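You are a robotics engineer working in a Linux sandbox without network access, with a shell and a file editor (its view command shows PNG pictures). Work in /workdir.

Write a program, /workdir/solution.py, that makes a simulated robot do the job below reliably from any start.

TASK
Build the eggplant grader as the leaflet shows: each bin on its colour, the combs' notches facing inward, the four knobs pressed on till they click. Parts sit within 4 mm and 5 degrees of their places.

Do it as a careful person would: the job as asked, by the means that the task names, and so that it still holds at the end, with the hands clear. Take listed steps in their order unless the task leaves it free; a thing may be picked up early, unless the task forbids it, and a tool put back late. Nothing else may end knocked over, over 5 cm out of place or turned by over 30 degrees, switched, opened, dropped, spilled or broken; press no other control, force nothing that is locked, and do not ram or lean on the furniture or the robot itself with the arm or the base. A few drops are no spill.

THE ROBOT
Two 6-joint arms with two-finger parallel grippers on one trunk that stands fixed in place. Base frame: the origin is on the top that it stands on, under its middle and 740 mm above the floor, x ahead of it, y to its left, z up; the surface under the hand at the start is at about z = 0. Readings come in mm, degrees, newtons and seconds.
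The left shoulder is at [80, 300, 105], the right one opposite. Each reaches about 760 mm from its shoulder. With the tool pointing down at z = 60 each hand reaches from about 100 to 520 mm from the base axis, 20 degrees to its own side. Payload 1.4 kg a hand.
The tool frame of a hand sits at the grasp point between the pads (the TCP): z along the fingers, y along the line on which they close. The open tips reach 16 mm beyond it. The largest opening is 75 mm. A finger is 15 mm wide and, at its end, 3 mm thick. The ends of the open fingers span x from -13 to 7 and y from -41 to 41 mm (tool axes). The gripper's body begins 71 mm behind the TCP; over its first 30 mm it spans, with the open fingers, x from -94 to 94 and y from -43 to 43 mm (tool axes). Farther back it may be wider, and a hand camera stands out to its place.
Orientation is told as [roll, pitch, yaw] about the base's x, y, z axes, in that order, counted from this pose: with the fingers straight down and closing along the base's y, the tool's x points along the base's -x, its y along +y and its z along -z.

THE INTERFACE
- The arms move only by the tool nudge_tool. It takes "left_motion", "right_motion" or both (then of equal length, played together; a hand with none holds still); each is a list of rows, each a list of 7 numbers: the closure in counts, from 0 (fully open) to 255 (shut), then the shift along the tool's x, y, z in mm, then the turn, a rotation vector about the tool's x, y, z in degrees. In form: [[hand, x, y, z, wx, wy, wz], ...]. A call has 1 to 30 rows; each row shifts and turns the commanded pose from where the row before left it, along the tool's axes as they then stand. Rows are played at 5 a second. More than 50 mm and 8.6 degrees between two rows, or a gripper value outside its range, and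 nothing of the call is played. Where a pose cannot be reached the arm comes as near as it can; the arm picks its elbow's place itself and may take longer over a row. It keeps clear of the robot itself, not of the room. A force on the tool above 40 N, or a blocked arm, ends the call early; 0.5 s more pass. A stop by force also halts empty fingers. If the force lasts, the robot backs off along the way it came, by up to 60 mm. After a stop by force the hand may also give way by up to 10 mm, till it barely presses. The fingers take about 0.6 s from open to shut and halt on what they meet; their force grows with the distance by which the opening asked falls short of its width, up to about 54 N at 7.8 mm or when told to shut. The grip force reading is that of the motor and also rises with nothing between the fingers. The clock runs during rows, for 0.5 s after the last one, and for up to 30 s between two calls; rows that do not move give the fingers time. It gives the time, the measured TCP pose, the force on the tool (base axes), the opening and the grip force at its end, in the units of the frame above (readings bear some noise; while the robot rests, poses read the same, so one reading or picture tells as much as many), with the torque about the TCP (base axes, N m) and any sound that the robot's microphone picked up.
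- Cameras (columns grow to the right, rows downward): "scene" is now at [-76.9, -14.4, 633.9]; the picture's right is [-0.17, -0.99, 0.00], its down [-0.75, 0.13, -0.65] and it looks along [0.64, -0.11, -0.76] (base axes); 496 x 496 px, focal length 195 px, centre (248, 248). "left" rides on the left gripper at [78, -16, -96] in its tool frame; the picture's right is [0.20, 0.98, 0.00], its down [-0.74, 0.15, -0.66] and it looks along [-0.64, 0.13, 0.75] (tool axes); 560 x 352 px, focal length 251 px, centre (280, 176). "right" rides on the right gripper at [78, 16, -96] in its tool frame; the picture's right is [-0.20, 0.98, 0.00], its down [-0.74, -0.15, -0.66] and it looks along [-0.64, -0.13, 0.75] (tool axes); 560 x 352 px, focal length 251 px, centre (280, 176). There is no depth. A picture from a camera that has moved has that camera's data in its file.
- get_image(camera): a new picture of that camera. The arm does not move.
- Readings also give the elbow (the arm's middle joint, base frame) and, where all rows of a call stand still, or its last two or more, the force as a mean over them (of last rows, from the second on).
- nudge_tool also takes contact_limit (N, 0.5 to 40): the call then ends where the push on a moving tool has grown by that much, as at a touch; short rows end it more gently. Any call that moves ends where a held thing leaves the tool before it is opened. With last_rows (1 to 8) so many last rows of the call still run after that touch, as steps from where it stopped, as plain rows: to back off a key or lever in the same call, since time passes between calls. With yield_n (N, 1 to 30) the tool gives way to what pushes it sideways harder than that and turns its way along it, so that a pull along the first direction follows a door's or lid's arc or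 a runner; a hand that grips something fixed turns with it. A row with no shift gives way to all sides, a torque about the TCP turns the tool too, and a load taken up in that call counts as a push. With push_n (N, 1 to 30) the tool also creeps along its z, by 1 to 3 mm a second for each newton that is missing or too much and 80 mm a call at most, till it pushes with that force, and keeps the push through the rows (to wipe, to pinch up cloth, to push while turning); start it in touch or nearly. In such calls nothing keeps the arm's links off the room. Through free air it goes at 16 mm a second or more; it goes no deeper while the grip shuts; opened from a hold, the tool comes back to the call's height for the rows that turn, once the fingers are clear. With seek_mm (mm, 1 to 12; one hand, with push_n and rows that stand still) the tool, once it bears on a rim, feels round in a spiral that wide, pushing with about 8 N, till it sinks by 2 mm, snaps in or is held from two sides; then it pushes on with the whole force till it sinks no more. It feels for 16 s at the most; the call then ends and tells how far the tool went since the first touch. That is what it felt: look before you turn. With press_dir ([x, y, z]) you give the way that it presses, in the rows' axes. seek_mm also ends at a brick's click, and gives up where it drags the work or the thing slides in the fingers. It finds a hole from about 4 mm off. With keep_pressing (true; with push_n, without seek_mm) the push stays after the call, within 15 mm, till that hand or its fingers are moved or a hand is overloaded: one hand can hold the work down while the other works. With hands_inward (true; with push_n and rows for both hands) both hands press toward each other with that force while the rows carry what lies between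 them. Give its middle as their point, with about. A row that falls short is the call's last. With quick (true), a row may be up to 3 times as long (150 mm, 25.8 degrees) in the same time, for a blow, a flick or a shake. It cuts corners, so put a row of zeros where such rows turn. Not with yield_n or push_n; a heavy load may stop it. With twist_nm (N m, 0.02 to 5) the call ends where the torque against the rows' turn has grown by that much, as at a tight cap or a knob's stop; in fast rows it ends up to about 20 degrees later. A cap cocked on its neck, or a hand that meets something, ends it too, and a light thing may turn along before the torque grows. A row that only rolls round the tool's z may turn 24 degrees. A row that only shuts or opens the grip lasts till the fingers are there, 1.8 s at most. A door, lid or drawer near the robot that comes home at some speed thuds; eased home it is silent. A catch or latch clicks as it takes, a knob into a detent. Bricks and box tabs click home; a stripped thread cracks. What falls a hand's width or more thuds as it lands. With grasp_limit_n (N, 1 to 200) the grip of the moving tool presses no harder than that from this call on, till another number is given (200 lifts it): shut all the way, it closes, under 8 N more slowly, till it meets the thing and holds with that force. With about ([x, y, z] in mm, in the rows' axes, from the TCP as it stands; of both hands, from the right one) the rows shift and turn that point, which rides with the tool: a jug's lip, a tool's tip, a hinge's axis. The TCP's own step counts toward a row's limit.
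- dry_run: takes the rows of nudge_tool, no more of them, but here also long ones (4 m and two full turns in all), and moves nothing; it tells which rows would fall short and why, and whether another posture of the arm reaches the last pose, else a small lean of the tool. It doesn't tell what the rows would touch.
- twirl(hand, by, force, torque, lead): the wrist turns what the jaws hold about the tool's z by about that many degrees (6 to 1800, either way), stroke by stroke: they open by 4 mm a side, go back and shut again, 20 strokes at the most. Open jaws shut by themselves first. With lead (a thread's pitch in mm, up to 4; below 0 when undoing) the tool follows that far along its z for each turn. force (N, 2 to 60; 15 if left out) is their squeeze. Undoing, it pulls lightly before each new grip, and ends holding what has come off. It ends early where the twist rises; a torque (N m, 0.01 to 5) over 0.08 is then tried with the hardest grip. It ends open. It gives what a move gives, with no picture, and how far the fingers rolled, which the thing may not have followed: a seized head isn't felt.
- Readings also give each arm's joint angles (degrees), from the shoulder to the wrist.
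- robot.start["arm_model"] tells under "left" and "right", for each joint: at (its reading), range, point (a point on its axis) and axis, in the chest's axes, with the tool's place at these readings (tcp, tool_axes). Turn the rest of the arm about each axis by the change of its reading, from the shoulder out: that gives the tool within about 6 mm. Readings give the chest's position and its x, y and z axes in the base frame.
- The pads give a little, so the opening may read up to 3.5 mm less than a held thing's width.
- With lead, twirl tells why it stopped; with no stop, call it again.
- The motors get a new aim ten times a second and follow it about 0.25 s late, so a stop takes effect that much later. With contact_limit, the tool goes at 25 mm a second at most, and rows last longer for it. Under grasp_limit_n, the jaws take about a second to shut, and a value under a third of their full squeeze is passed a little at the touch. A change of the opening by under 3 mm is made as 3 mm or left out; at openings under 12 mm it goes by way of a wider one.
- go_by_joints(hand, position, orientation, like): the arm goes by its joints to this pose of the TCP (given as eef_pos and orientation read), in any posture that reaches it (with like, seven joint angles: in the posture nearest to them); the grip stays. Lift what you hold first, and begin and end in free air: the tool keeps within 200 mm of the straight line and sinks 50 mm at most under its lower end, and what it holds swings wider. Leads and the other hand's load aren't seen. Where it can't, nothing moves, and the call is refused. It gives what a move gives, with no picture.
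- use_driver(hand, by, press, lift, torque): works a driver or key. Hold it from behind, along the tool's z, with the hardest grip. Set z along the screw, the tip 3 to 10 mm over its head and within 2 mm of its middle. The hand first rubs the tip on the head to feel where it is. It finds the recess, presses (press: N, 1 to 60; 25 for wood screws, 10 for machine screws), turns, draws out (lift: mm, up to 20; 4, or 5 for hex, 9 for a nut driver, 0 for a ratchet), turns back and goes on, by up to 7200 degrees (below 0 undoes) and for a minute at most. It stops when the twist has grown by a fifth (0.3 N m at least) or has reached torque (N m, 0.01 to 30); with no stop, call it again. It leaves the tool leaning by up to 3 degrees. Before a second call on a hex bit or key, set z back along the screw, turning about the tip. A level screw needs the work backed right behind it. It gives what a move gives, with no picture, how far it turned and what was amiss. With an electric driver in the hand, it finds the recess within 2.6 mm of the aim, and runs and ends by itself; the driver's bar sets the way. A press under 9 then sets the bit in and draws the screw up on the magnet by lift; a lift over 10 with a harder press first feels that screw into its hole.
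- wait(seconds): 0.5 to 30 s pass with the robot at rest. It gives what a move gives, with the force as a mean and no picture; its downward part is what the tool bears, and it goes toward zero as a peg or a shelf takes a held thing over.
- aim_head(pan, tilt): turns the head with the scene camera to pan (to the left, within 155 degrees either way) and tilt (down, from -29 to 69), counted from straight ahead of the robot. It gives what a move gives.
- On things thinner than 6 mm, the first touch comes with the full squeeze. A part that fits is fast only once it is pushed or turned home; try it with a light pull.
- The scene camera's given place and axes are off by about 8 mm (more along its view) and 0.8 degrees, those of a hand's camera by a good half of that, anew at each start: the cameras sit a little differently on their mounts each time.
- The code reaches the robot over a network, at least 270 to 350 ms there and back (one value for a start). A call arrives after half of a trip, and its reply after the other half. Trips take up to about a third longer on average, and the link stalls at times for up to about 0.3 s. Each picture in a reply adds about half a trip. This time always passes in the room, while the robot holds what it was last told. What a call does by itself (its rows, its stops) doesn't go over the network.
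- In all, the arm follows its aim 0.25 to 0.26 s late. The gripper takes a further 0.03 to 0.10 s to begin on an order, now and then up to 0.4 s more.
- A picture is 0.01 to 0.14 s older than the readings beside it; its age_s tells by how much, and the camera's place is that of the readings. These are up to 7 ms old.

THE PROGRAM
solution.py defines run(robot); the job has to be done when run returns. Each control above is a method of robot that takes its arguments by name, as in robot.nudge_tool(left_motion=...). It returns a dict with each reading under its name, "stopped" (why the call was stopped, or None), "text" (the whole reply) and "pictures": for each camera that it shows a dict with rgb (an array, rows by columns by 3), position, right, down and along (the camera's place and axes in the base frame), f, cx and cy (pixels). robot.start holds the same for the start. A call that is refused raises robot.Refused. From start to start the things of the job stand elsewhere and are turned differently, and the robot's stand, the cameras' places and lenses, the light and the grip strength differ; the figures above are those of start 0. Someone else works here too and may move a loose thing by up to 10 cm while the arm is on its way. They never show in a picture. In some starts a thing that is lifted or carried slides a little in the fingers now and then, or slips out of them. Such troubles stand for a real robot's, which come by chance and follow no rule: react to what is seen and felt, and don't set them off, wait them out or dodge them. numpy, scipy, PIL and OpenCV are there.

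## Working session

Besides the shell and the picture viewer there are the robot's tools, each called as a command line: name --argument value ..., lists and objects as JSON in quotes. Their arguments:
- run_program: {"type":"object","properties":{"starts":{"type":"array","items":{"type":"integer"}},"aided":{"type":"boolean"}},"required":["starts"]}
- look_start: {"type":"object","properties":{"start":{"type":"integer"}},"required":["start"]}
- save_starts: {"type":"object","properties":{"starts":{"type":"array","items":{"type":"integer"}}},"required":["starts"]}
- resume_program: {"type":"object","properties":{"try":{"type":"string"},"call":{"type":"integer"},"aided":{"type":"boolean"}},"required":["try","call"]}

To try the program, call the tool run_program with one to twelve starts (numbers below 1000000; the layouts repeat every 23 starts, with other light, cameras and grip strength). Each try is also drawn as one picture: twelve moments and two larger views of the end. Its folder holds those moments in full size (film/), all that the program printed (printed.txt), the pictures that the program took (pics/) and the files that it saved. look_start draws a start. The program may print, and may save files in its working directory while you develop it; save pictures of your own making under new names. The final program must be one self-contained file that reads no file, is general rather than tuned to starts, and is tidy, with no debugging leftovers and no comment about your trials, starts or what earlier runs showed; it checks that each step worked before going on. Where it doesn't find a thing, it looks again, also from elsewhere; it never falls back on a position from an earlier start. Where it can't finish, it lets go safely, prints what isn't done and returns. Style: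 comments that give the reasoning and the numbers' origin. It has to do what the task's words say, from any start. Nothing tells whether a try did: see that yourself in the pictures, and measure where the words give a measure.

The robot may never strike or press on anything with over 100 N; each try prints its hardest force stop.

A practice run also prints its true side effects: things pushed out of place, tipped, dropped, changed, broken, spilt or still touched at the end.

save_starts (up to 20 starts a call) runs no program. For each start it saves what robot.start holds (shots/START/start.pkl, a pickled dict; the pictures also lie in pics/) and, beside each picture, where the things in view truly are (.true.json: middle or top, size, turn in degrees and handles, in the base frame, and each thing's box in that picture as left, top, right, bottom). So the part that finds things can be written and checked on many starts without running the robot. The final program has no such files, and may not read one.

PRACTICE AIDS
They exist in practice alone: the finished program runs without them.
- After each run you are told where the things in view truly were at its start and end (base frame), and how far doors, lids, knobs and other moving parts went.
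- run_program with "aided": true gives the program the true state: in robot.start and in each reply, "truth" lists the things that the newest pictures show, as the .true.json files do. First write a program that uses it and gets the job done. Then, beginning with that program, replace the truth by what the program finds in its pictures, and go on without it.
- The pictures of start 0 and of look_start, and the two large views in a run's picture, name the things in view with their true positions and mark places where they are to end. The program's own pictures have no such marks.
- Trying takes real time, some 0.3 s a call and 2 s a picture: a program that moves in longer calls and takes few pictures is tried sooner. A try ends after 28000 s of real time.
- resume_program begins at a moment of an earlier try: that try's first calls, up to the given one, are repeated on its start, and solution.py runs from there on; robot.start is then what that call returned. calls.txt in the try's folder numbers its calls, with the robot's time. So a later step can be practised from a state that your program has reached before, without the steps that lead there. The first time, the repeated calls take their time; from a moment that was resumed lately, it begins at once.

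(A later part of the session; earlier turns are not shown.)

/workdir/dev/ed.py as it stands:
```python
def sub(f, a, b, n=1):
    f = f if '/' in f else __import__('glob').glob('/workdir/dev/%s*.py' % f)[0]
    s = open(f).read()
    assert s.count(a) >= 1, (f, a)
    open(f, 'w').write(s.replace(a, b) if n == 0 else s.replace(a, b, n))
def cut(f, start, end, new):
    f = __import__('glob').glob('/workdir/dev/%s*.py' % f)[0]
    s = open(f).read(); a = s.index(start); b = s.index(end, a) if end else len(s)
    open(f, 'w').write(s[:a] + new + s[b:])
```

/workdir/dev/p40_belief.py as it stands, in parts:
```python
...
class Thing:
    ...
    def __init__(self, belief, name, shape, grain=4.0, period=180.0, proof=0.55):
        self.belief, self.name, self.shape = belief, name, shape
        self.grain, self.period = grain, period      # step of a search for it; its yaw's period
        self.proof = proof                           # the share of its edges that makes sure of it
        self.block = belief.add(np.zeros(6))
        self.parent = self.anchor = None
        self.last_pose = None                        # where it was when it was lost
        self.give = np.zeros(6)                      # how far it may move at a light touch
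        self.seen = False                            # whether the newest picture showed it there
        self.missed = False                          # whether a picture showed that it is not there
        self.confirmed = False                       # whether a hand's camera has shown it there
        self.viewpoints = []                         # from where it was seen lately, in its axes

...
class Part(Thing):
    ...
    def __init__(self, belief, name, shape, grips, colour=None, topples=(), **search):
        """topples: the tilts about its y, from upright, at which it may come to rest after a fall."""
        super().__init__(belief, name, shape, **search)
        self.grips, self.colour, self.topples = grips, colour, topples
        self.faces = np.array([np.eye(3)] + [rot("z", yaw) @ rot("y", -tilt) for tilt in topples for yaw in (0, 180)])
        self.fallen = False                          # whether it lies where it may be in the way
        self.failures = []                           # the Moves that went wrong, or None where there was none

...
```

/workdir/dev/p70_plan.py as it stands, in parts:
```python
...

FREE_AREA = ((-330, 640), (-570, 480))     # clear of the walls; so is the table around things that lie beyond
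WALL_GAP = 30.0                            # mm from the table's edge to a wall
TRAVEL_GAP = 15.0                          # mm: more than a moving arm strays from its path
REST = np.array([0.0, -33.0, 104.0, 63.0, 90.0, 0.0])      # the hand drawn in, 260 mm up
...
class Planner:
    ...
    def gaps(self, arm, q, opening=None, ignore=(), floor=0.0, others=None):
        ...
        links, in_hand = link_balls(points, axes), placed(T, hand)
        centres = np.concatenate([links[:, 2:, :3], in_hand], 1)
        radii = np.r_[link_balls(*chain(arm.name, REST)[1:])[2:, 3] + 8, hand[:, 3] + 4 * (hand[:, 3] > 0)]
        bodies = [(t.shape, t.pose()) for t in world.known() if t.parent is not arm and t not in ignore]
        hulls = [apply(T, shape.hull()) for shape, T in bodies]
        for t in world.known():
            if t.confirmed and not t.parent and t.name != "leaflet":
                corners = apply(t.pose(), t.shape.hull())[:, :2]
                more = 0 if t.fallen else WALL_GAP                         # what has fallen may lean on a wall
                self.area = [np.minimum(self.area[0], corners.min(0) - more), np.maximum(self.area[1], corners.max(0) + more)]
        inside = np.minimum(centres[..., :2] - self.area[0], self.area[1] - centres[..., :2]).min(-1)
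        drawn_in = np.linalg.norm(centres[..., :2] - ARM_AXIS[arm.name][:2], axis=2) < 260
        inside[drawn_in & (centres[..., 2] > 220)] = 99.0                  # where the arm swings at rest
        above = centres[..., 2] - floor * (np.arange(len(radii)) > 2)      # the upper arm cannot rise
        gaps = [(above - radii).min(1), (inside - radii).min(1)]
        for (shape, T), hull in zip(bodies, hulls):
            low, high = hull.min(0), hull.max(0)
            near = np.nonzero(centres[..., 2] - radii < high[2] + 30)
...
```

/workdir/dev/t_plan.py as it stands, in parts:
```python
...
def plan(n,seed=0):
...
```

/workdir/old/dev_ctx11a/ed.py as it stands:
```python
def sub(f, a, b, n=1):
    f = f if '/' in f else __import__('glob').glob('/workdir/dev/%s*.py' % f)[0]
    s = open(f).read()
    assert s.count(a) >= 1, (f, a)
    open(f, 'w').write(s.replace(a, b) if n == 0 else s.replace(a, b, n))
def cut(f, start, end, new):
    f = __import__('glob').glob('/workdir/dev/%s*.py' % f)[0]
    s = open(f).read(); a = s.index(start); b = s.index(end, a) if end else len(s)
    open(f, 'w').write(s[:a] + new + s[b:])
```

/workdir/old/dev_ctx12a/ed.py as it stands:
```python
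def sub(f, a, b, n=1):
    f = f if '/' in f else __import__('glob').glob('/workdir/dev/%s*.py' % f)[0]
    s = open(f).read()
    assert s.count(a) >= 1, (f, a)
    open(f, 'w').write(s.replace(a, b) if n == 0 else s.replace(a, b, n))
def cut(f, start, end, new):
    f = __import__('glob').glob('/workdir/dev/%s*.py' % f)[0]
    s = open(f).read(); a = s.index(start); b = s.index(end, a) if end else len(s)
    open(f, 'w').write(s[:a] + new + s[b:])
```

```bash
cd /workdir; grep -n "CALL" -B6 runs/030_start72/log.txt | grep -E "CALL|route|go " | cut -c1-220 | head -12; grep -E "LOCATED rod" runs/030_start72/log.txt | head -3 | cut -c1-200;  grep -E "INSTALL rod" runs/030_start72/log.txt | tail -3 | cut -c1-200
```

```text
621-[429 p141 954s]     go left True err [-0.8 -0.5 -0.4 -0.2 -0.  -0.2] F [-0.1 -1.   0.1] w 21.8
624-[431 p142 956s]     go left True err [ 2.7  1.3  1.7  0.1 -0.4  0.1] F [-1.5  0.3 -0.2] w 21.8
625-[432 p142 957s]     go left True err [-0.7  0.1 -0.3 -0.2  0.3  0.2] F [ 0.4 -0.5  0.8] w 21.8
627:[434 p142 960s] CALL nudge_tool stopped in row 7 (left hand): the held thing left the tool; the commanded pose is now the measured one stopped in row 7 (left hand): the held thing left the tool; the commanded pose is
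752-[514 p169 1367s]   route left 1 [290.6 300.  264.3]
753-[515 p169 1371s]   route left 1 [675.8 247.9 166. ]
756-[517 p170 1384s]   route left 1 [290.6 300.  264.3]
757-[518 p170 1388s]   route left 1 [761.5 343.9 151.6]
758:[519 p170 1391s] CALL nudge_tool stopped in row 28 (left hand): the force on the tool passed its limit at 41 N (the readings are from after the stop); the commanded pose is now the measured one stops so far: 1, the h
759-[519 p170 1391s]   route left 1 [761.5 343.9 151.6]
760:[521 p170 1392s] CALL nudge_tool stopped in row 6 (left hand): the force on the tool passed its limit at 41 N (the readings are from after the stop); the commanded pose is now the measured one stops so far: 2, the ha
[451 p148 1062s]  LOCATED rod TRUE [-350.7  247.2   20. ] z[10.0, 30.0] tilt 89 | est-true [ 1.7  3.2 -0.3] z 11.6 27.8
[486 p159 1237s]  LOCATED rod TRUE [-313.4  383.5    5. ] z[-2.0, 12.0] tilt 90 | est-true [1.  4.6 2.1] z 2.1 12.2
[509 p167 1344s]  LOCATED rod TRUE [-313.4  383.5    5. ] z[-2.0, 12.0] tilt 90 | est-true [ 0.8 -2.4  0.3] z -0.8 11.4
[1021 p334 3104s] INSTALL rod [254.7  -5.9   4.8] -> [412.1 -61.2  97.5]
[1192 p393 3599s] INSTALL rod [236.8 -48.6   4.7] -> [412.2 -61.2  97.4]
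[1403 p467 4102s] INSTALL rod [329.3  18.1   4.8] -> [412.1 -61.1  97.5]
```

```bash
cd /workdir; python3 - <<'E'
exec(open('dev/ed.py').read())
sub('p70','''WALL_GAP = 30.0                            # mm from the table's edge to a wall
''','''WALL_GAP = 30.0                            # mm: so far from a wall the table ends, and so what stands on it
''')
sub('p70','''                more = 0 if t.fallen else WALL_GAP                         # what has fallen may lean on a wall
''','''                more = 10 if t.fallen else WALL_GAP                        # what has fallen may overhang the edge
''')
sub('p40','''        self.fallen = False                          # whether it lies where it may be in the way
''','')
sub('p40','''        self.viewpoints = []                         # from where''','''        self.fallen = False                          # whether it lies where it may be in the way
        self.viewpoints = []                         # from where''')
E
(OMP_NUM_THREADS=1 timeout 570 python3 dev/t_plan.py 0 1 2 3 4 5 6 7 8 9 10 11 > /tmp/pl1.txt 2>&1 &) ; OMP_NUM_THREADS=1 timeout 570 python3 dev/t_plan.py 12 13 14 15 16 17 18 19 20 21 22 > /tmp/pl2.txt 2>&1; sleep 5; cat /tmp/pl1.txt /tmp/pl2.txt | cut -c1-260
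```

```text
0 22s keeperb via6.7; knob 5.2
1 23s keeperb via5.9
2 26s keeperb via5.9
3 26s early [ 507. -175.]->[ 368. -456.] 0.6; keeperb via6.2
4 23s early [ 420. -539.]->[195.  67.] 0.4; keeperb via6.0
5 24s keeperb via5.9
6 22s keeperb via5.9
7 27s whiteco via4.8; keeperb via5.9
8 21s early [ 409. -575.]->[110. -65.] 1.4; keeperb via6.2
9 26s greenco via6.6; keeperb via7.1
10 26s early [510. -23.]->[110. -65.] 2.5; keeperb via5.9
11 13s 
12 23s rod 6.8; keeperb via5.9
13 32s early [ 474. -530.]->[110. -65.] 1.5; NOWAY rod[584. 258.]; rod 6.5; keeperb via6.1
14 24s keeperb via5.9
15 34s keeperb via6.1
16 26s keeperb via5.9
17 22s early [ 481. -565.]->[ 368. -456.] 0.4; keeperb via6.0
18 25s early [ 504. -231.]->[163.  97.] 0.8
19 27s keeperb via5.9
20 24s keeperb via5.9
21 25s early [517. -76.]->[142.  -6.] 2.0; keeperb via6.3
22 23s whiteco via6.2; keeperb via5.8
```

```bash
cd /workdir; cat > /tmp/t1.py <<'E'
exec(open('/workdir/dev/t_plan.py').read().split("if __name__")[0])
for g in (30,45,65):
    WALL_GAP=g
    for seed in (0,1): plan(13,seed)
E
OMP_NUM_THREADS=1 python3 /tmp/t1.py; python3 - <<'E'
import json
for c in ('scene',):
  for t in json.load(open(f'/workdir/shots/13/pics/000_{c}.true.json'))['things']: print(t['name'],t['centre'],t['yaw'])
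E
```

```text
13 28s early [ 474. -530.]->[110. -65.] 1.5; NOWAY rod[584. 258.]; rod 6.5; keeperb via6.1
13 26s early [ 474. -530.]->[115.  70.] 0.5; NOWAY rod[584. 258.]; rod 6.5; keeperb via6.2
13 20s keeperb via6.1
13 20s keeperb via6.1
13 20s keeperb via6.1
13 20s keeperb via6.1
grader base [353.0, -108.0, 16.0] -84.0
size bin [248.0, -426.0, 20.0] -95.0
size bin [303.0, -338.0, 20.0] -94.0
size bin [220.0, -579.0, 20.0] -149.0
size bin [418.0, -425.0, 20.0] -87.0
tall comb [332.0, 170.0, 72.0] -81.0
keeper bar [228.0, 260.0, 7.0] -84.0
short comb [340.0, 117.0, 60.0] -81.0
keeper bar [285.0, 382.0, 7.0] 54.0
grading rod [523.0, 262.0, 18.0] 176.0
grading rod [554.0, 260.0, 18.0] 176.0
grading rod [585.0, 258.0, 18.0] 176.0
grading rod [616.0, 256.0, 18.0] 176.0
push knob [544.0, -423.0, 9.0] -110.0
push knob [386.0, -492.0, 9.0] 19.0
push knob [474.0, -530.0, 9.0] -129.0
```

```bash
cd /workdir; python3 - <<'E'
exec(open('dev/ed.py').read())
sub('p70','''FREE_AREA = ((-330, 640), (-570, 480))     # clear of the walls; so is the table around things that lie beyond
WALL_GAP = 30.0                            # mm: so far from a wall the table ends, and so what stands on it
''','''FREE_AREA = ((-330, 665), (-580, 480))     # clear of the walls; so is the table around things that lie beyond
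WALL_GAP = 38.0                            # mm: the table ends some 28 short of a wall, and things stand 10 within
''')
E
(OMP_NUM_THREADS=1 timeout 570 python3 dev/t_plan.py 0 1 2 3 4 5 6 7 8 9 10 11 > /tmp/pl1.txt 2>&1 &) ; OMP_NUM_THREADS=1 timeout 570 python3 dev/t_plan.py 12 13 14 15 16 17 18 19 20 21 22 > /tmp/pl2.txt 2>&1; sleep 15; cat /tmp/pl1.txt /tmp/pl2.txt | cut -c1-260
```

```text
0 20s keeperb via6.7; knob 5.2
1 22s keeperb via5.9
2 26s keeperb via5.9
3 26s early [ 507. -175.]->[ 368. -456.] 0.6; keeperb via6.2
4 20s keeperb via6.0
5 21s keeperb via5.9
6 25s keeperb via5.9
7 31s whiteco via4.9; keeperb via5.9
8 22s keeperb via5.9
9 27s greenco via6.6; keeperb via7.1
10 29s early [510. -23.]->[110. -65.] 2.5; keeperb via5.9
12 20s rod 6.8; keeperb via5.9
13 19s keeperb via6.1
14 21s keeperb via5.9
15 27s keeperb via6.1
16 22s keeperb via5.9
17 18s keeperb via6.0
18 23s early [ 504. -231.]->[163.  97.] 0.8
19 26s keeperb via5.9
20 24s keeperb via5.9
21 28s early [517. -76.]->[142.  -6.] 2.0; keeperb via6.3
22 24s whiteco via6.2; keeperb via5.8
```

```bash
cd /workdir; grep -n "does not get" -B12 runs/030_start70/log.txt | grep -v "TRUE" | cut -c1-170 | head -16;  grep -n "does not get" -B12 runs/030_start71/log.txt | grep -v TRUE | cut -c1-170 | head -16
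```

```text
1074-[739 p236 1947s]   route right 3 [ 583.6 -435.3   49.4]
1076-[742 p237 1952s]   look right leaflet knob 
1077-[743 p237 1953s]     go right True err [-1.5 -0.7 -1.1  0.1  0.1 -0.2] F [-3.9  0.9 -1.1] w 36.1
1079-[744 p238 1954s]   look right leaflet knob 
1080-[745 p238 1955s]     go right True err [-1.1  1.1 -0.3  0.1  0.2 -0. ] F [-1.2 -0.5  0.2] w 36.1
1081-[746 p238 1956s]     go right True err [-1.9  0.3 -1.1  0.2  0.3 -0. ] F [-0.1 -0.9 -0.7] w 36.1
1082-[747 p238 1957s]     go right True err [ 0.5 -0.7 -0.6 -0.1  0.  -0.1] F [-1.   0.4  0.1] w 36.1
1083-[748 p238 1957s]     go right True err [-0.6 -0.8 -1.  -0.1  0.   0.2] F [ 1.9 -0.6  1.1] w 36.1
1084-[749 p238 1958s]     go right True err [ 1.6 -0.5  5.2 -0.1 -0.2  0.3] F [-1.   0.5 -0.3] w 36.1
1085-[750 p238 1959s]     go right True err [-0.2  0.5 -1.6 -0.   0.1 -0.1] F [ 2.3  0.1 -0.7] w 36.1
1086:[750 p238 1959s] MISHAP the hand does not get to the knob
973-[670 p215 1668s] INSTALL knob [526.8  27.4  19.1] -> [ 205.4 -231.6  106.7]
974-[670 p215 1677s]  move left cost 5.6 via [430.4 261.7] lean 30 grasp [0. 0. 6.] lean 35
975-[670 p215 1677s]   route left 1 [515.7  38.4  56.9]
976-[672 p216 1683s]   look left leaflet greenco rodrest knob 
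977-[673 p216 1684s]     go left True err [-0.3  0.8  2.2 -0.2  0.1 -0.1] F [-1.5  0.7 -0.5] w 36.0
978-[674 p217 1685s]   look left leaflet base greenco rodrest knob 
979-[675 p217 1686s]     go left True err [ 2.5 -0.7  1.7 -0.  -0.5 -0.1] F [-0.9  1.1  0.7] w 36.0
980-[676 p217 1687s]     go left True err [-0.6  1.   8.2 -0.2 -0.3  0. ] F [-2.7  1.5  1.9] w 36.0
981-[677 p217 1688s]     go left True err [ 0.8 -0.2  7.3 -0.3 -0.6  0.1] F [-2.3  1.7  3. ] w 36.0
982-[678 p217 1689s]     go left True err [ 0.6 -1.2  6.3 -0.1 -0.8  0.1] F [-0.8  0.6  2.7] w 36.0
983-[679 p217 1690s]     go left True err [ 0.5 -0.3  4.8 -0.1 -0.5  0. ] F [-2.   1.4  1.4] w 36.0
984-[680 p217 1691s]     go left True err [ 0.3 -0.6 -6.3  0.2  0.5 -0.1] F [ 0.5 -0.3 -0.5] w 36.0
985:[680 p217 1691s] MISHAP the hand does not get to the knob
```

```bash
cd /workdir; tail -2 /tmp/pl1.txt
cat dev/p20_shapes.py; sed -n '1,32p;75,249p' dev/p25_parts.py
```

```text
10 29s early [510. -23.]->[110. -65.] 2.5; keeperb via5.9
11 14s 


# ---------------------------------------------------------------------------
# Shapes: convex solids that hide and collide, and edges to find in pictures
# ---------------------------------------------------------------------------

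MAX_PLANES = 12
PAINTS = ("table", "wood", "yellow", "orange", "red", "blue", "green", "white", "black",
          "steel", "brown", "robot")
PAINT = {name: i for i, name in enumerate(PAINTS)}
LOOK_ALIKE = {"steel": "white", "brown": "black", "robot": "black"}
TONE = np.array([PAINT[LOOK_ALIKE.get(name, name)] for name in PAINTS])


def hull_planes(corners):
    """Outward planes (n, d; n.x + d <= 0 inside) of a convex solid."""
    planes = ConvexHull(corners).equations
    same = np.abs(planes[:, None] - planes[None]).max(-1) < 1e-5
    return planes[~np.tril(same, -1).any(1)]


def box_corners(x, y, z):
    return np.array([(a, b, c) for a in x for b in y for c in z], float)


def ring(centre, radius, count=10):
    """Points of a level circle."""
    a = np.arange(count) * 2 * np.pi / count
    return np.asarray(centre, float) + radius * np.c_[np.cos(a), np.sin(a), 0 * a]


BALL_CORNERS = np.concatenate([ring((0, 0, np.sin(a)), np.cos(a)) for a in np.radians([-70, -35, 0, 35, 70])])


def dotted(points, spacing):
    """Points along a polyline, no farther apart than spacing."""
    points = np.asarray(points, float)
    pieces = [np.linspace(a, b, int(np.linalg.norm(b - a) / spacing) + 1, endpoint=False)
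              for a, b in zip(points, points[1:])]
    return np.concatenate(pieces + [points[-1:]])


class Shape:
    """A rigid part in its own axes."""

    def __init__(self):
        self.corners = []
        self.planes = np.zeros((0, MAX_PLANES, 4))
        self.paints = []
        self.low, self.high = np.full(3, np.inf), np.full(3, -np.inf)
        self.edges = []          # (from, to)
        self.rims = []           # tops of thin walls, whose far edge stands out: (from, to, wall outward)
        self.rounds = []         # cylinders, whose outline depends on the view: (from, to, radius)
        self.holes = []          # the middles of their mouths, in the top or the bottom
        self.marks = []          # what to search for: (paint, heights above, point on it, point beside it)

    def solid(self, corners, paint):
        corners = np.asarray(corners, float)
        planes = hull_planes(corners)
        self.corners.append(corners)
        self.planes = np.concatenate([self.planes, planes[None, np.arange(MAX_PLANES) % len(planes)]])
        self.paints.append(PAINT[paint])
        self.low, self.high = np.minimum(self.low, corners.min(0)), np.maximum(self.high, corners.max(0))

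    def line(self, points, closed=False):
        points = np.asarray(points, float)
        for i in range(len(points) - (not closed)):
            self.edges.append((points[i], points[(i + 1) % len(points)]))

    def rectangle(self, x, y, z):
        self.line([(x[0], y[0], z), (x[1], y[0], z), (x[1], y[1], z), (x[0], y[1], z)], closed=True)

    def uprights(self, x, y, z):
        for a in x:
            for b in y:
                self.line([(a, b, z[0]), (a, b, z[1])])

    def box(self, x, y, z, paint):
        self.solid(box_corners(x, y, z), paint)

    def block(self, x, y, z, paint):
        """A box with its upper and upright edges."""
        self.box(x, y, z, paint)
        self.rectangle(x, y, z[1])
        self.uprights(x, y, z)

    def post(self, x, y, z, radius, paint):
        """Upright cylinder."""
        self.solid(np.r_[ring((x, y, z[0]), radius), ring((x, y, z[1]), radius)], paint)
        self.rounds.append((np.array([x, y, z[0]], float), np.array([x, y, z[1]], float), radius))

    def mark(self, x, y, heights, paint, margin, count):
        """Mark a rectangle that is long in y by pairs of points, margin inside and outside its sides."""
        inset = min(margin, (x[1] - x[0]) / 2)
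        for side in (0, 1):
            out = 2 * side - 1
            for b in np.linspace(y[0], y[1], 2 * count + 1)[1::2]:
                self.marks.append((paint, heights, (x[side] - out * inset, b, 0), (x[side] + out * margin, b, 0)))
            for a in np.linspace(x[0] + inset, x[1] - inset, count // 2 + 2)[1:-1]:
                self.marks.append((paint, heights, (a, y[side] - out * margin, 0), (a, y[side] + out * margin, 0)))

    def middle(self):
        return (self.low + self.high) / 2

    def hull(self):
        return box_corners(*zip(self.low, self.high))

    def outline(self, eye, up):
        """All edges as seen from eye, as an array (n, 2, 3); eye and up are in the shape's axes."""
        edges = list(self.edges)
        for a, b, wall in np.array(self.rims, float):
            edges.append(np.array([a, b]) - wall * (np.dot(eye - a, wall) > 0))
        for a, b, radius in self.rounds:
            axis = unit(b - a)
            to_eye = eye - a - axis * np.dot(eye - a, axis)
            c = min(radius / max(np.linalg.norm(to_eye), 1e-6), 1.0)
            to_eye = unit(to_eye)
            for side in (-1, 1):
                off = radius * (c * to_eye + side * np.sqrt(1 - c * c) * np.cross(axis, to_eye))
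                if off @ up > -0.55 * radius:      # a rod's underside mirrors the table, so it has no outline
                    edges.append((a + off, b + off))
        return np.array(edges).reshape(-1, 2, 3)

    def distance(self, points, enough):
        """How far points are from the shape at least; beyond enough, just from its bounding box."""
        far = np.linalg.norm(np.maximum(np.maximum(self.low - points, points - self.high), 0), axis=-1)
        near = far < enough
        if near.any():
            planes = self.planes.reshape(-1, 4).astype(np.float32)
            heights = points[near].astype(np.float32) @ planes[:, :3].T + planes[:, 3]
            exact = heights.reshape(len(heights), -1, MAX_PLANES).max(2).min(1)
            far[near] = np.where(far[near] > 0, np.maximum(far[near], exact), exact)
        return far


def cast(bodies, rays):
    """First hit of rays from the origin on bodies [(shape, pose)].

    Gives the ray parameter, the paint, the face's normal and the body's number (-1: none).
    """
    depth = np.full(len(rays), np.inf)
    paint = np.zeros(len(rays), int)
    normal = np.zeros((len(rays), 3))
    owner = np.full(len(rays), -1)
    directions = unit(rays)

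    def aimed_at(corners, among):
        towards = unit(corners.mean(0))
        cone = (unit(corners) @ towards).min()
        return among[directions[among] @ towards >= cone] if cone > 0 else among

    for number, (shape, T) in enumerate(bodies):
        around = aimed_at(apply(T, shape.hull()), np.arange(len(rays)))
        for corners, planes, colour in zip(shape.corners, shape.planes, shape.paints) if len(around) else ():
            near = aimed_at(apply(T, corners), around)
            if not len(near):
                continue
            n = planes[:, :3] @ T[:3, :3].T
            slope = n @ rays[near].T
            t = (n @ T[:3, 3] - planes[:, 3])[:, None] / np.where(np.abs(slope) < 1e-9, 1e-9, slope)
            entries = np.where(slope < 0, t, -np.inf)
            enter = entries.max(0)
            hit = (enter < np.where(slope >= 0, t, np.inf).min(0)) & (enter > 0) & (enter < depth[near])
            rows = near[hit]
            depth[rows], paint[rows], owner[rows] = enter[hit], colour, number
            normal[rows] = n[entries[:, hit].argmax(0)]
    return depth, paint, normal, owner


def behind_balls(points, balls):
    """Which points are hidden from the origin by balls (rows of x, y, z, radius)."""
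    reach = np.linalg.norm(points, axis=1, keepdims=True)
    along = np.clip(points / reach @ balls[:, :3].T, 0, reach)
    apart = (balls[:, :3] ** 2).sum(1) - 2 * along * (points / reach @ balls[:, :3].T) + along ** 2
    return (apart < balls[:, 3] ** 2).any(1)


# ---------------------------------------------------------------------------
# The robot's body and the parts.  Sizes in mm, measured in close pictures.
# ---------------------------------------------------------------------------

FULL_OPENING = 75.0
TIP = 16.0                   # the fingers end this far beyond the TCP
PINCH = 9.0                  # and hold best this far beyond it


@lru_cache(maxsize=200)
def gripper_shape(opening):
    """Two fins, straight on the camera's side (+x), and the body."""
    shape = Shape()
    for side in (-1, 1):
        def at(x, out, z):
            return np.array([x, side * (opening / 2 + out), z])

        tip_in, tip_out, tip_back = at(6.1, -0.3, 14.5), at(6.1, 2.6, 14.5), at(-5.4, -0.3, 14.5)
        knee_in, knee_out, knee_back = at(6.2, 1.25, -12.2), at(6.2, 7.3, -12.2), at(-32.2, 1.25, -12.2)
        root_in, root_out, root_back = at(6.4, 3.45, -50), at(6.4, 22.8, -50), at(-94, 3.45, -50)
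        shape.solid([tip_in, tip_out, tip_back, knee_in, knee_out, knee_back], "robot")
        shape.solid([knee_in, knee_out, knee_back, root_in, root_out, root_back, at(-94, 3, -42)], "robot")
        shape.box((-94, 7), (root_in[1], root_out[1] + side), (-75, -50), "robot")
        shape.line([root_in, knee_in, tip_in, tip_out, knee_out, 0.1 * knee_out + 0.9 * root_out])
        shape.line([tip_in, tip_back, knee_back])
    shape.box((-94, 12), (-45, 45), (-100, -60), "robot")
    return shape


@lru_cache(maxsize=200)

# The base's own axes: x from the yellow end to the blue end, y away from the labels.
# Every part has 1 mm of play to each side in its place.
BOARD = 12.0                 # top of the board
RIB_HEIGHT = 5.0             # of the ribs around the bins
RAIL_TOP = 32.0
CELLS = {"yellow": -91.05, "orange": -30.35, "red": 30.35, "blue": 91.05}
SLOT = 139.2                 # x of each comb's middle


def base_shape():
    shape = Shape()
    shape.block((-163, 163), (-114, 114), (0, BOARD), "wood")
    shape.rectangle((-163, 163), (-114, 114), 0)
    shape.mark((-163, 163), (-114, 114), (6,), "wood", 7, 4)
    for colour, x in CELLS.items():
        for half, y in ((24.1, (-68.3, 68.3)), (27.1, (-110.1, -86.1))):
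            shape.box((x - half, x + half), y, (BOARD, BOARD + 0.2), colour)
            shape.rectangle((x - half, x + half), y, BOARD + 0.2)
        shape.mark((x - 24, x + 24), (-110, 68), (BOARD,), colour, 9, 2)
    for x in (-60.7, 0, 60.7):
        shape.box((x - 1.5, x + 1.5), (-75.3, 75.3), (BOARD, BOARD + RIB_HEIGHT), "wood")
    for side in (-1, 1):
        shape.box((-122, 122), (side * 76.3, side * 82.3), (BOARD, BOARD + RIB_HEIGHT), "wood")
        x = side * SLOT
        for k in (-1, 1):
            shape.block((x + k * 9.3, x + k * 15.0), (-80, 80), (BOARD, RAIL_TOP), "wood")
            shape.block((x - 11.4, x + 11.4), (k * 105.3, k * 112), (BOARD, RAIL_TOP), "wood")
    return shape


BIN_HEIGHT = 40.0
BIN_RIM = (28.1, 75.4)       # half sizes at the rim and at the foot
BIN_FOOT = (25.5, 72.5)


def bin_shape(colour):
    shape = Shape()
    levels = [(*BIN_RIM, BIN_HEIGHT), (*BIN_FOOT, 0)]
    shape.box((-BIN_FOOT[0], BIN_FOOT[0]), (-BIN_FOOT[1], BIN_FOOT[1]), (0, 4), colour)
    for side in (-1, 1):
        walls = [(inward, end) for inward in (0, 1.3) for end in (-1, 1)]
        shape.solid([(side * (x - t), k * (y - 2), z) for x, y, z in levels for t, k in walls], colour)
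        shape.solid([(k * (x - 2), side * (y - t), z) for x, y, z in levels for t, k in walls], colour)
        for x, y, z in levels:         # the corners are rounded
            wall = 1.3 * side * (z > 0)
            shape.rims.append(((side * x, 6 - y, z), (side * x, y - 6, z), (wall, 0, 0)))
            shape.rims.append(((6 - x, side * y, z), (x - 6, side * y, z), (0, wall, 0)))
    shape.mark((-27, 27), (-74, 74), (4, 20, 36), colour, 7, 4)
    return shape


# A comb's own axes: y along it, x to the side on which its pockets are open.
COMB_TOP = {"green": 105.2, "white": 80.6}
POCKETS = {"green": (-46.1, -15.4, 15.4, 46.1), "white": (-76.0, -25.2, 25.2, 76.0)}
POCKET_DEPTH = 12.4
POCKET_BACK = -4.75
PIN = 94.4                   # y of the pins, and of the keeper bar's holes
PIN_LENGTH = 23.0


def comb_shape(colour):
    shape = Shape()
    top, floor = COMB_TOP[colour], COMB_TOP[colour] - POCKET_DEPTH
    shape.box((-8, 8), (-104, 104), (0, floor), colour)
    shape.box((-8, POCKET_BACK), (-104, 104), (floor, top), colour)
    shape.line([(8, -104, top), (-8, -104, top), (-8, 104, top), (8, 104, top)])
    shape.uprights((-8, 8), (-104, 104), (0, top))
    shape.rectangle((-8, 8), (-104, 104), 0)
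    cuts = [-104] + [y + k * 6.5 for y in POCKETS[colour] for k in (-1, 1)] + [104]
    for a, b in zip(cuts[::2], cuts[1::2]):
        shape.box((POCKET_BACK, 8), (a, b), (floor, top), colour)
        shape.line([(8, a, top), (8, b, top)])
    for a, b in zip(cuts[1::2], cuts[2::2]):
        shape.line([(8, a, top), (POCKET_BACK, a, top), (POCKET_BACK, b, top), (8, b, top),
                    (8, b, floor), (8, a, floor)], closed=True)
    for y in (-PIN, PIN):
        shape.post(0, y, (top, top + PIN_LENGTH), 2.7, "steel")
    # The white comb's sides can be as grey as the table; only its top stands out.
    shape.mark((-8, 8), (-104, 104), (top - 2,) if colour == "white" else (top - 40, top - 3), colour, 6, 4)
    if colour == "green":
        shape.marks += [(colour, (12, top - 3), (0, k * 96, 0), (0, k * 112, 0)) for k in (-1, 1, -1, 1)]
    return shape


HOLDER_FLOOR = 8.0


def holder_shape():
    shape = Shape()
    shape.block((-50, 50), (-90, 90), (0, HOLDER_FLOOR), "brown")
    for side in (-1, 1):
        for x in ((-46, -36.5), (-17.5, 17.5), (36.5, 46)):
            shape.box(x, (side * 62, side * 76), (HOLDER_FLOOR, 22), "brown")
    shape.mark((-50, 50), (-90, 90), (HOLDER_FLOOR,), "black", 6, 2)
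    return shape


ROD_HALF = 143.0             # a rod lies along its own y
ROD_RADIUS = 5.0
RACK_SLOTS = (-46.2, -15.4, 15.4, 46.2)
RACK_HEIGHT = 18.0           # of the rods' axes


def rod_shape():
    shape = Shape()
    ends = [ring((0, 0, y), ROD_RADIUS)[:, [0, 2, 1]] for y in (-ROD_HALF, ROD_HALF)]
    shape.solid(np.concatenate(ends), "steel")
    shape.rounds.append((np.array([0, -ROD_HALF, 0]), np.array([0, ROD_HALF, 0]), ROD_RADIUS))
    for end in ends:
        shape.line(end, closed=True)
    shape.mark((-5, 5), (-ROD_HALF, ROD_HALF), (0,), "steel", 7, 4)
    return shape


def rack_shape():
    shape = Shape()
    shape.block((-11, 11), (-84.4, 84.4), (0, 4.5), "brown")
    width, floor, top = (-61.3, 61.3), RACK_HEIGHT - ROD_RADIUS, 17.5
    cuts = np.sort(np.r_[width, np.add.outer(RACK_SLOTS, (-5.6, 5.6)).ravel()])
    for y in ((-98.2, -84.4), (84.4, 98.2)):
        shape.box(width, y, (0, floor), "brown")
        shape.rectangle(width, y, 0)
        shape.uprights(width, y, (0, top))
        shape.rectangle(width, y, top)
        for x in zip(cuts[::2], cuts[1::2]):
            shape.box(x, y, (floor, top), "brown")
    return shape


KEEPER_HEIGHT = 13.8


def keeper_shape():
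    shape = Shape()
    shape.block((-8, 8), (-104, 104), (0, KEEPER_HEIGHT), "black")
    shape.rectangle((-8, 8), (-104, 104), 0)
    for y in (-PIN, PIN):              # a hole looks like a darker disc
        shape.solid(np.r_[ring((0, y, KEEPER_HEIGHT), 3.55), ring((0, y, KEEPER_HEIGHT + 0.1), 3.55)], "robot")
        shape.line(ring((0, y, KEEPER_HEIGHT), 3.55), closed=True)
        shape.holes += [(0, y, 0), (0, y, KEEPER_HEIGHT)]
    shape.mark((-8, 8), (-104, 104), (4, 11), "black", 6, 4)
    return shape


KNOB_RADIUS = 9.35
KNOB_HEIGHT = 18.0
KNOB_SHOULDER = 15.8         # where its chamfer begins


def knob_shape():
    shape = Shape()
    shape.post(0, 0, (0, KNOB_SHOULDER), KNOB_RADIUS, "red")
    shape.solid(np.r_[ring((0, 0, KNOB_SHOULDER), KNOB_RADIUS), ring((0, 0, KNOB_HEIGHT), 7)], "red")
    for z in (0, KNOB_SHOULDER):
        shape.line(ring((0, 0, z), 1.02 * KNOB_RADIUS, 12), closed=True)
    shape.holes.append((0, 0, 0))
    shape.marks = [("red", (5, 13), 3 * p, 16 * p) for p in ring((0, 0, 0), 1, 8)]
    return shape


def leaflet_shape():
    """A sheet of 420 x 300 on a wedge of 60 degrees; the origin is the middle of its lower edge."""
    def at(y, up):
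        return np.array([0.5 * up, y, 0.866 * up])

    shape = Shape()
    shape.solid([p for y in (-210, 210) for p in (at(y, 0), at(y, 300), (150, y, 0))], "white")
    shape.line([at(-210, 120), at(-210, 0), at(210, 0), at(210, 120)])
    pairs = [(at(y, 12), (-12, y, 0)) for y in np.linspace(-190, 190, 6)]
    pairs += [(at(k * 196, up), at(k * 224, up)) for up in (12, 25) for k in (-1, 1)]
    # Its eight drawings tell it from the foot of a wall.
    pairs += [(at(y, up + 55), at(y, up)) for y in (-152, -50, 50, 152) for up in (55, 183)]
    shape.marks = [("white", (0,), *pair) for pair in pairs]
    return shape
```

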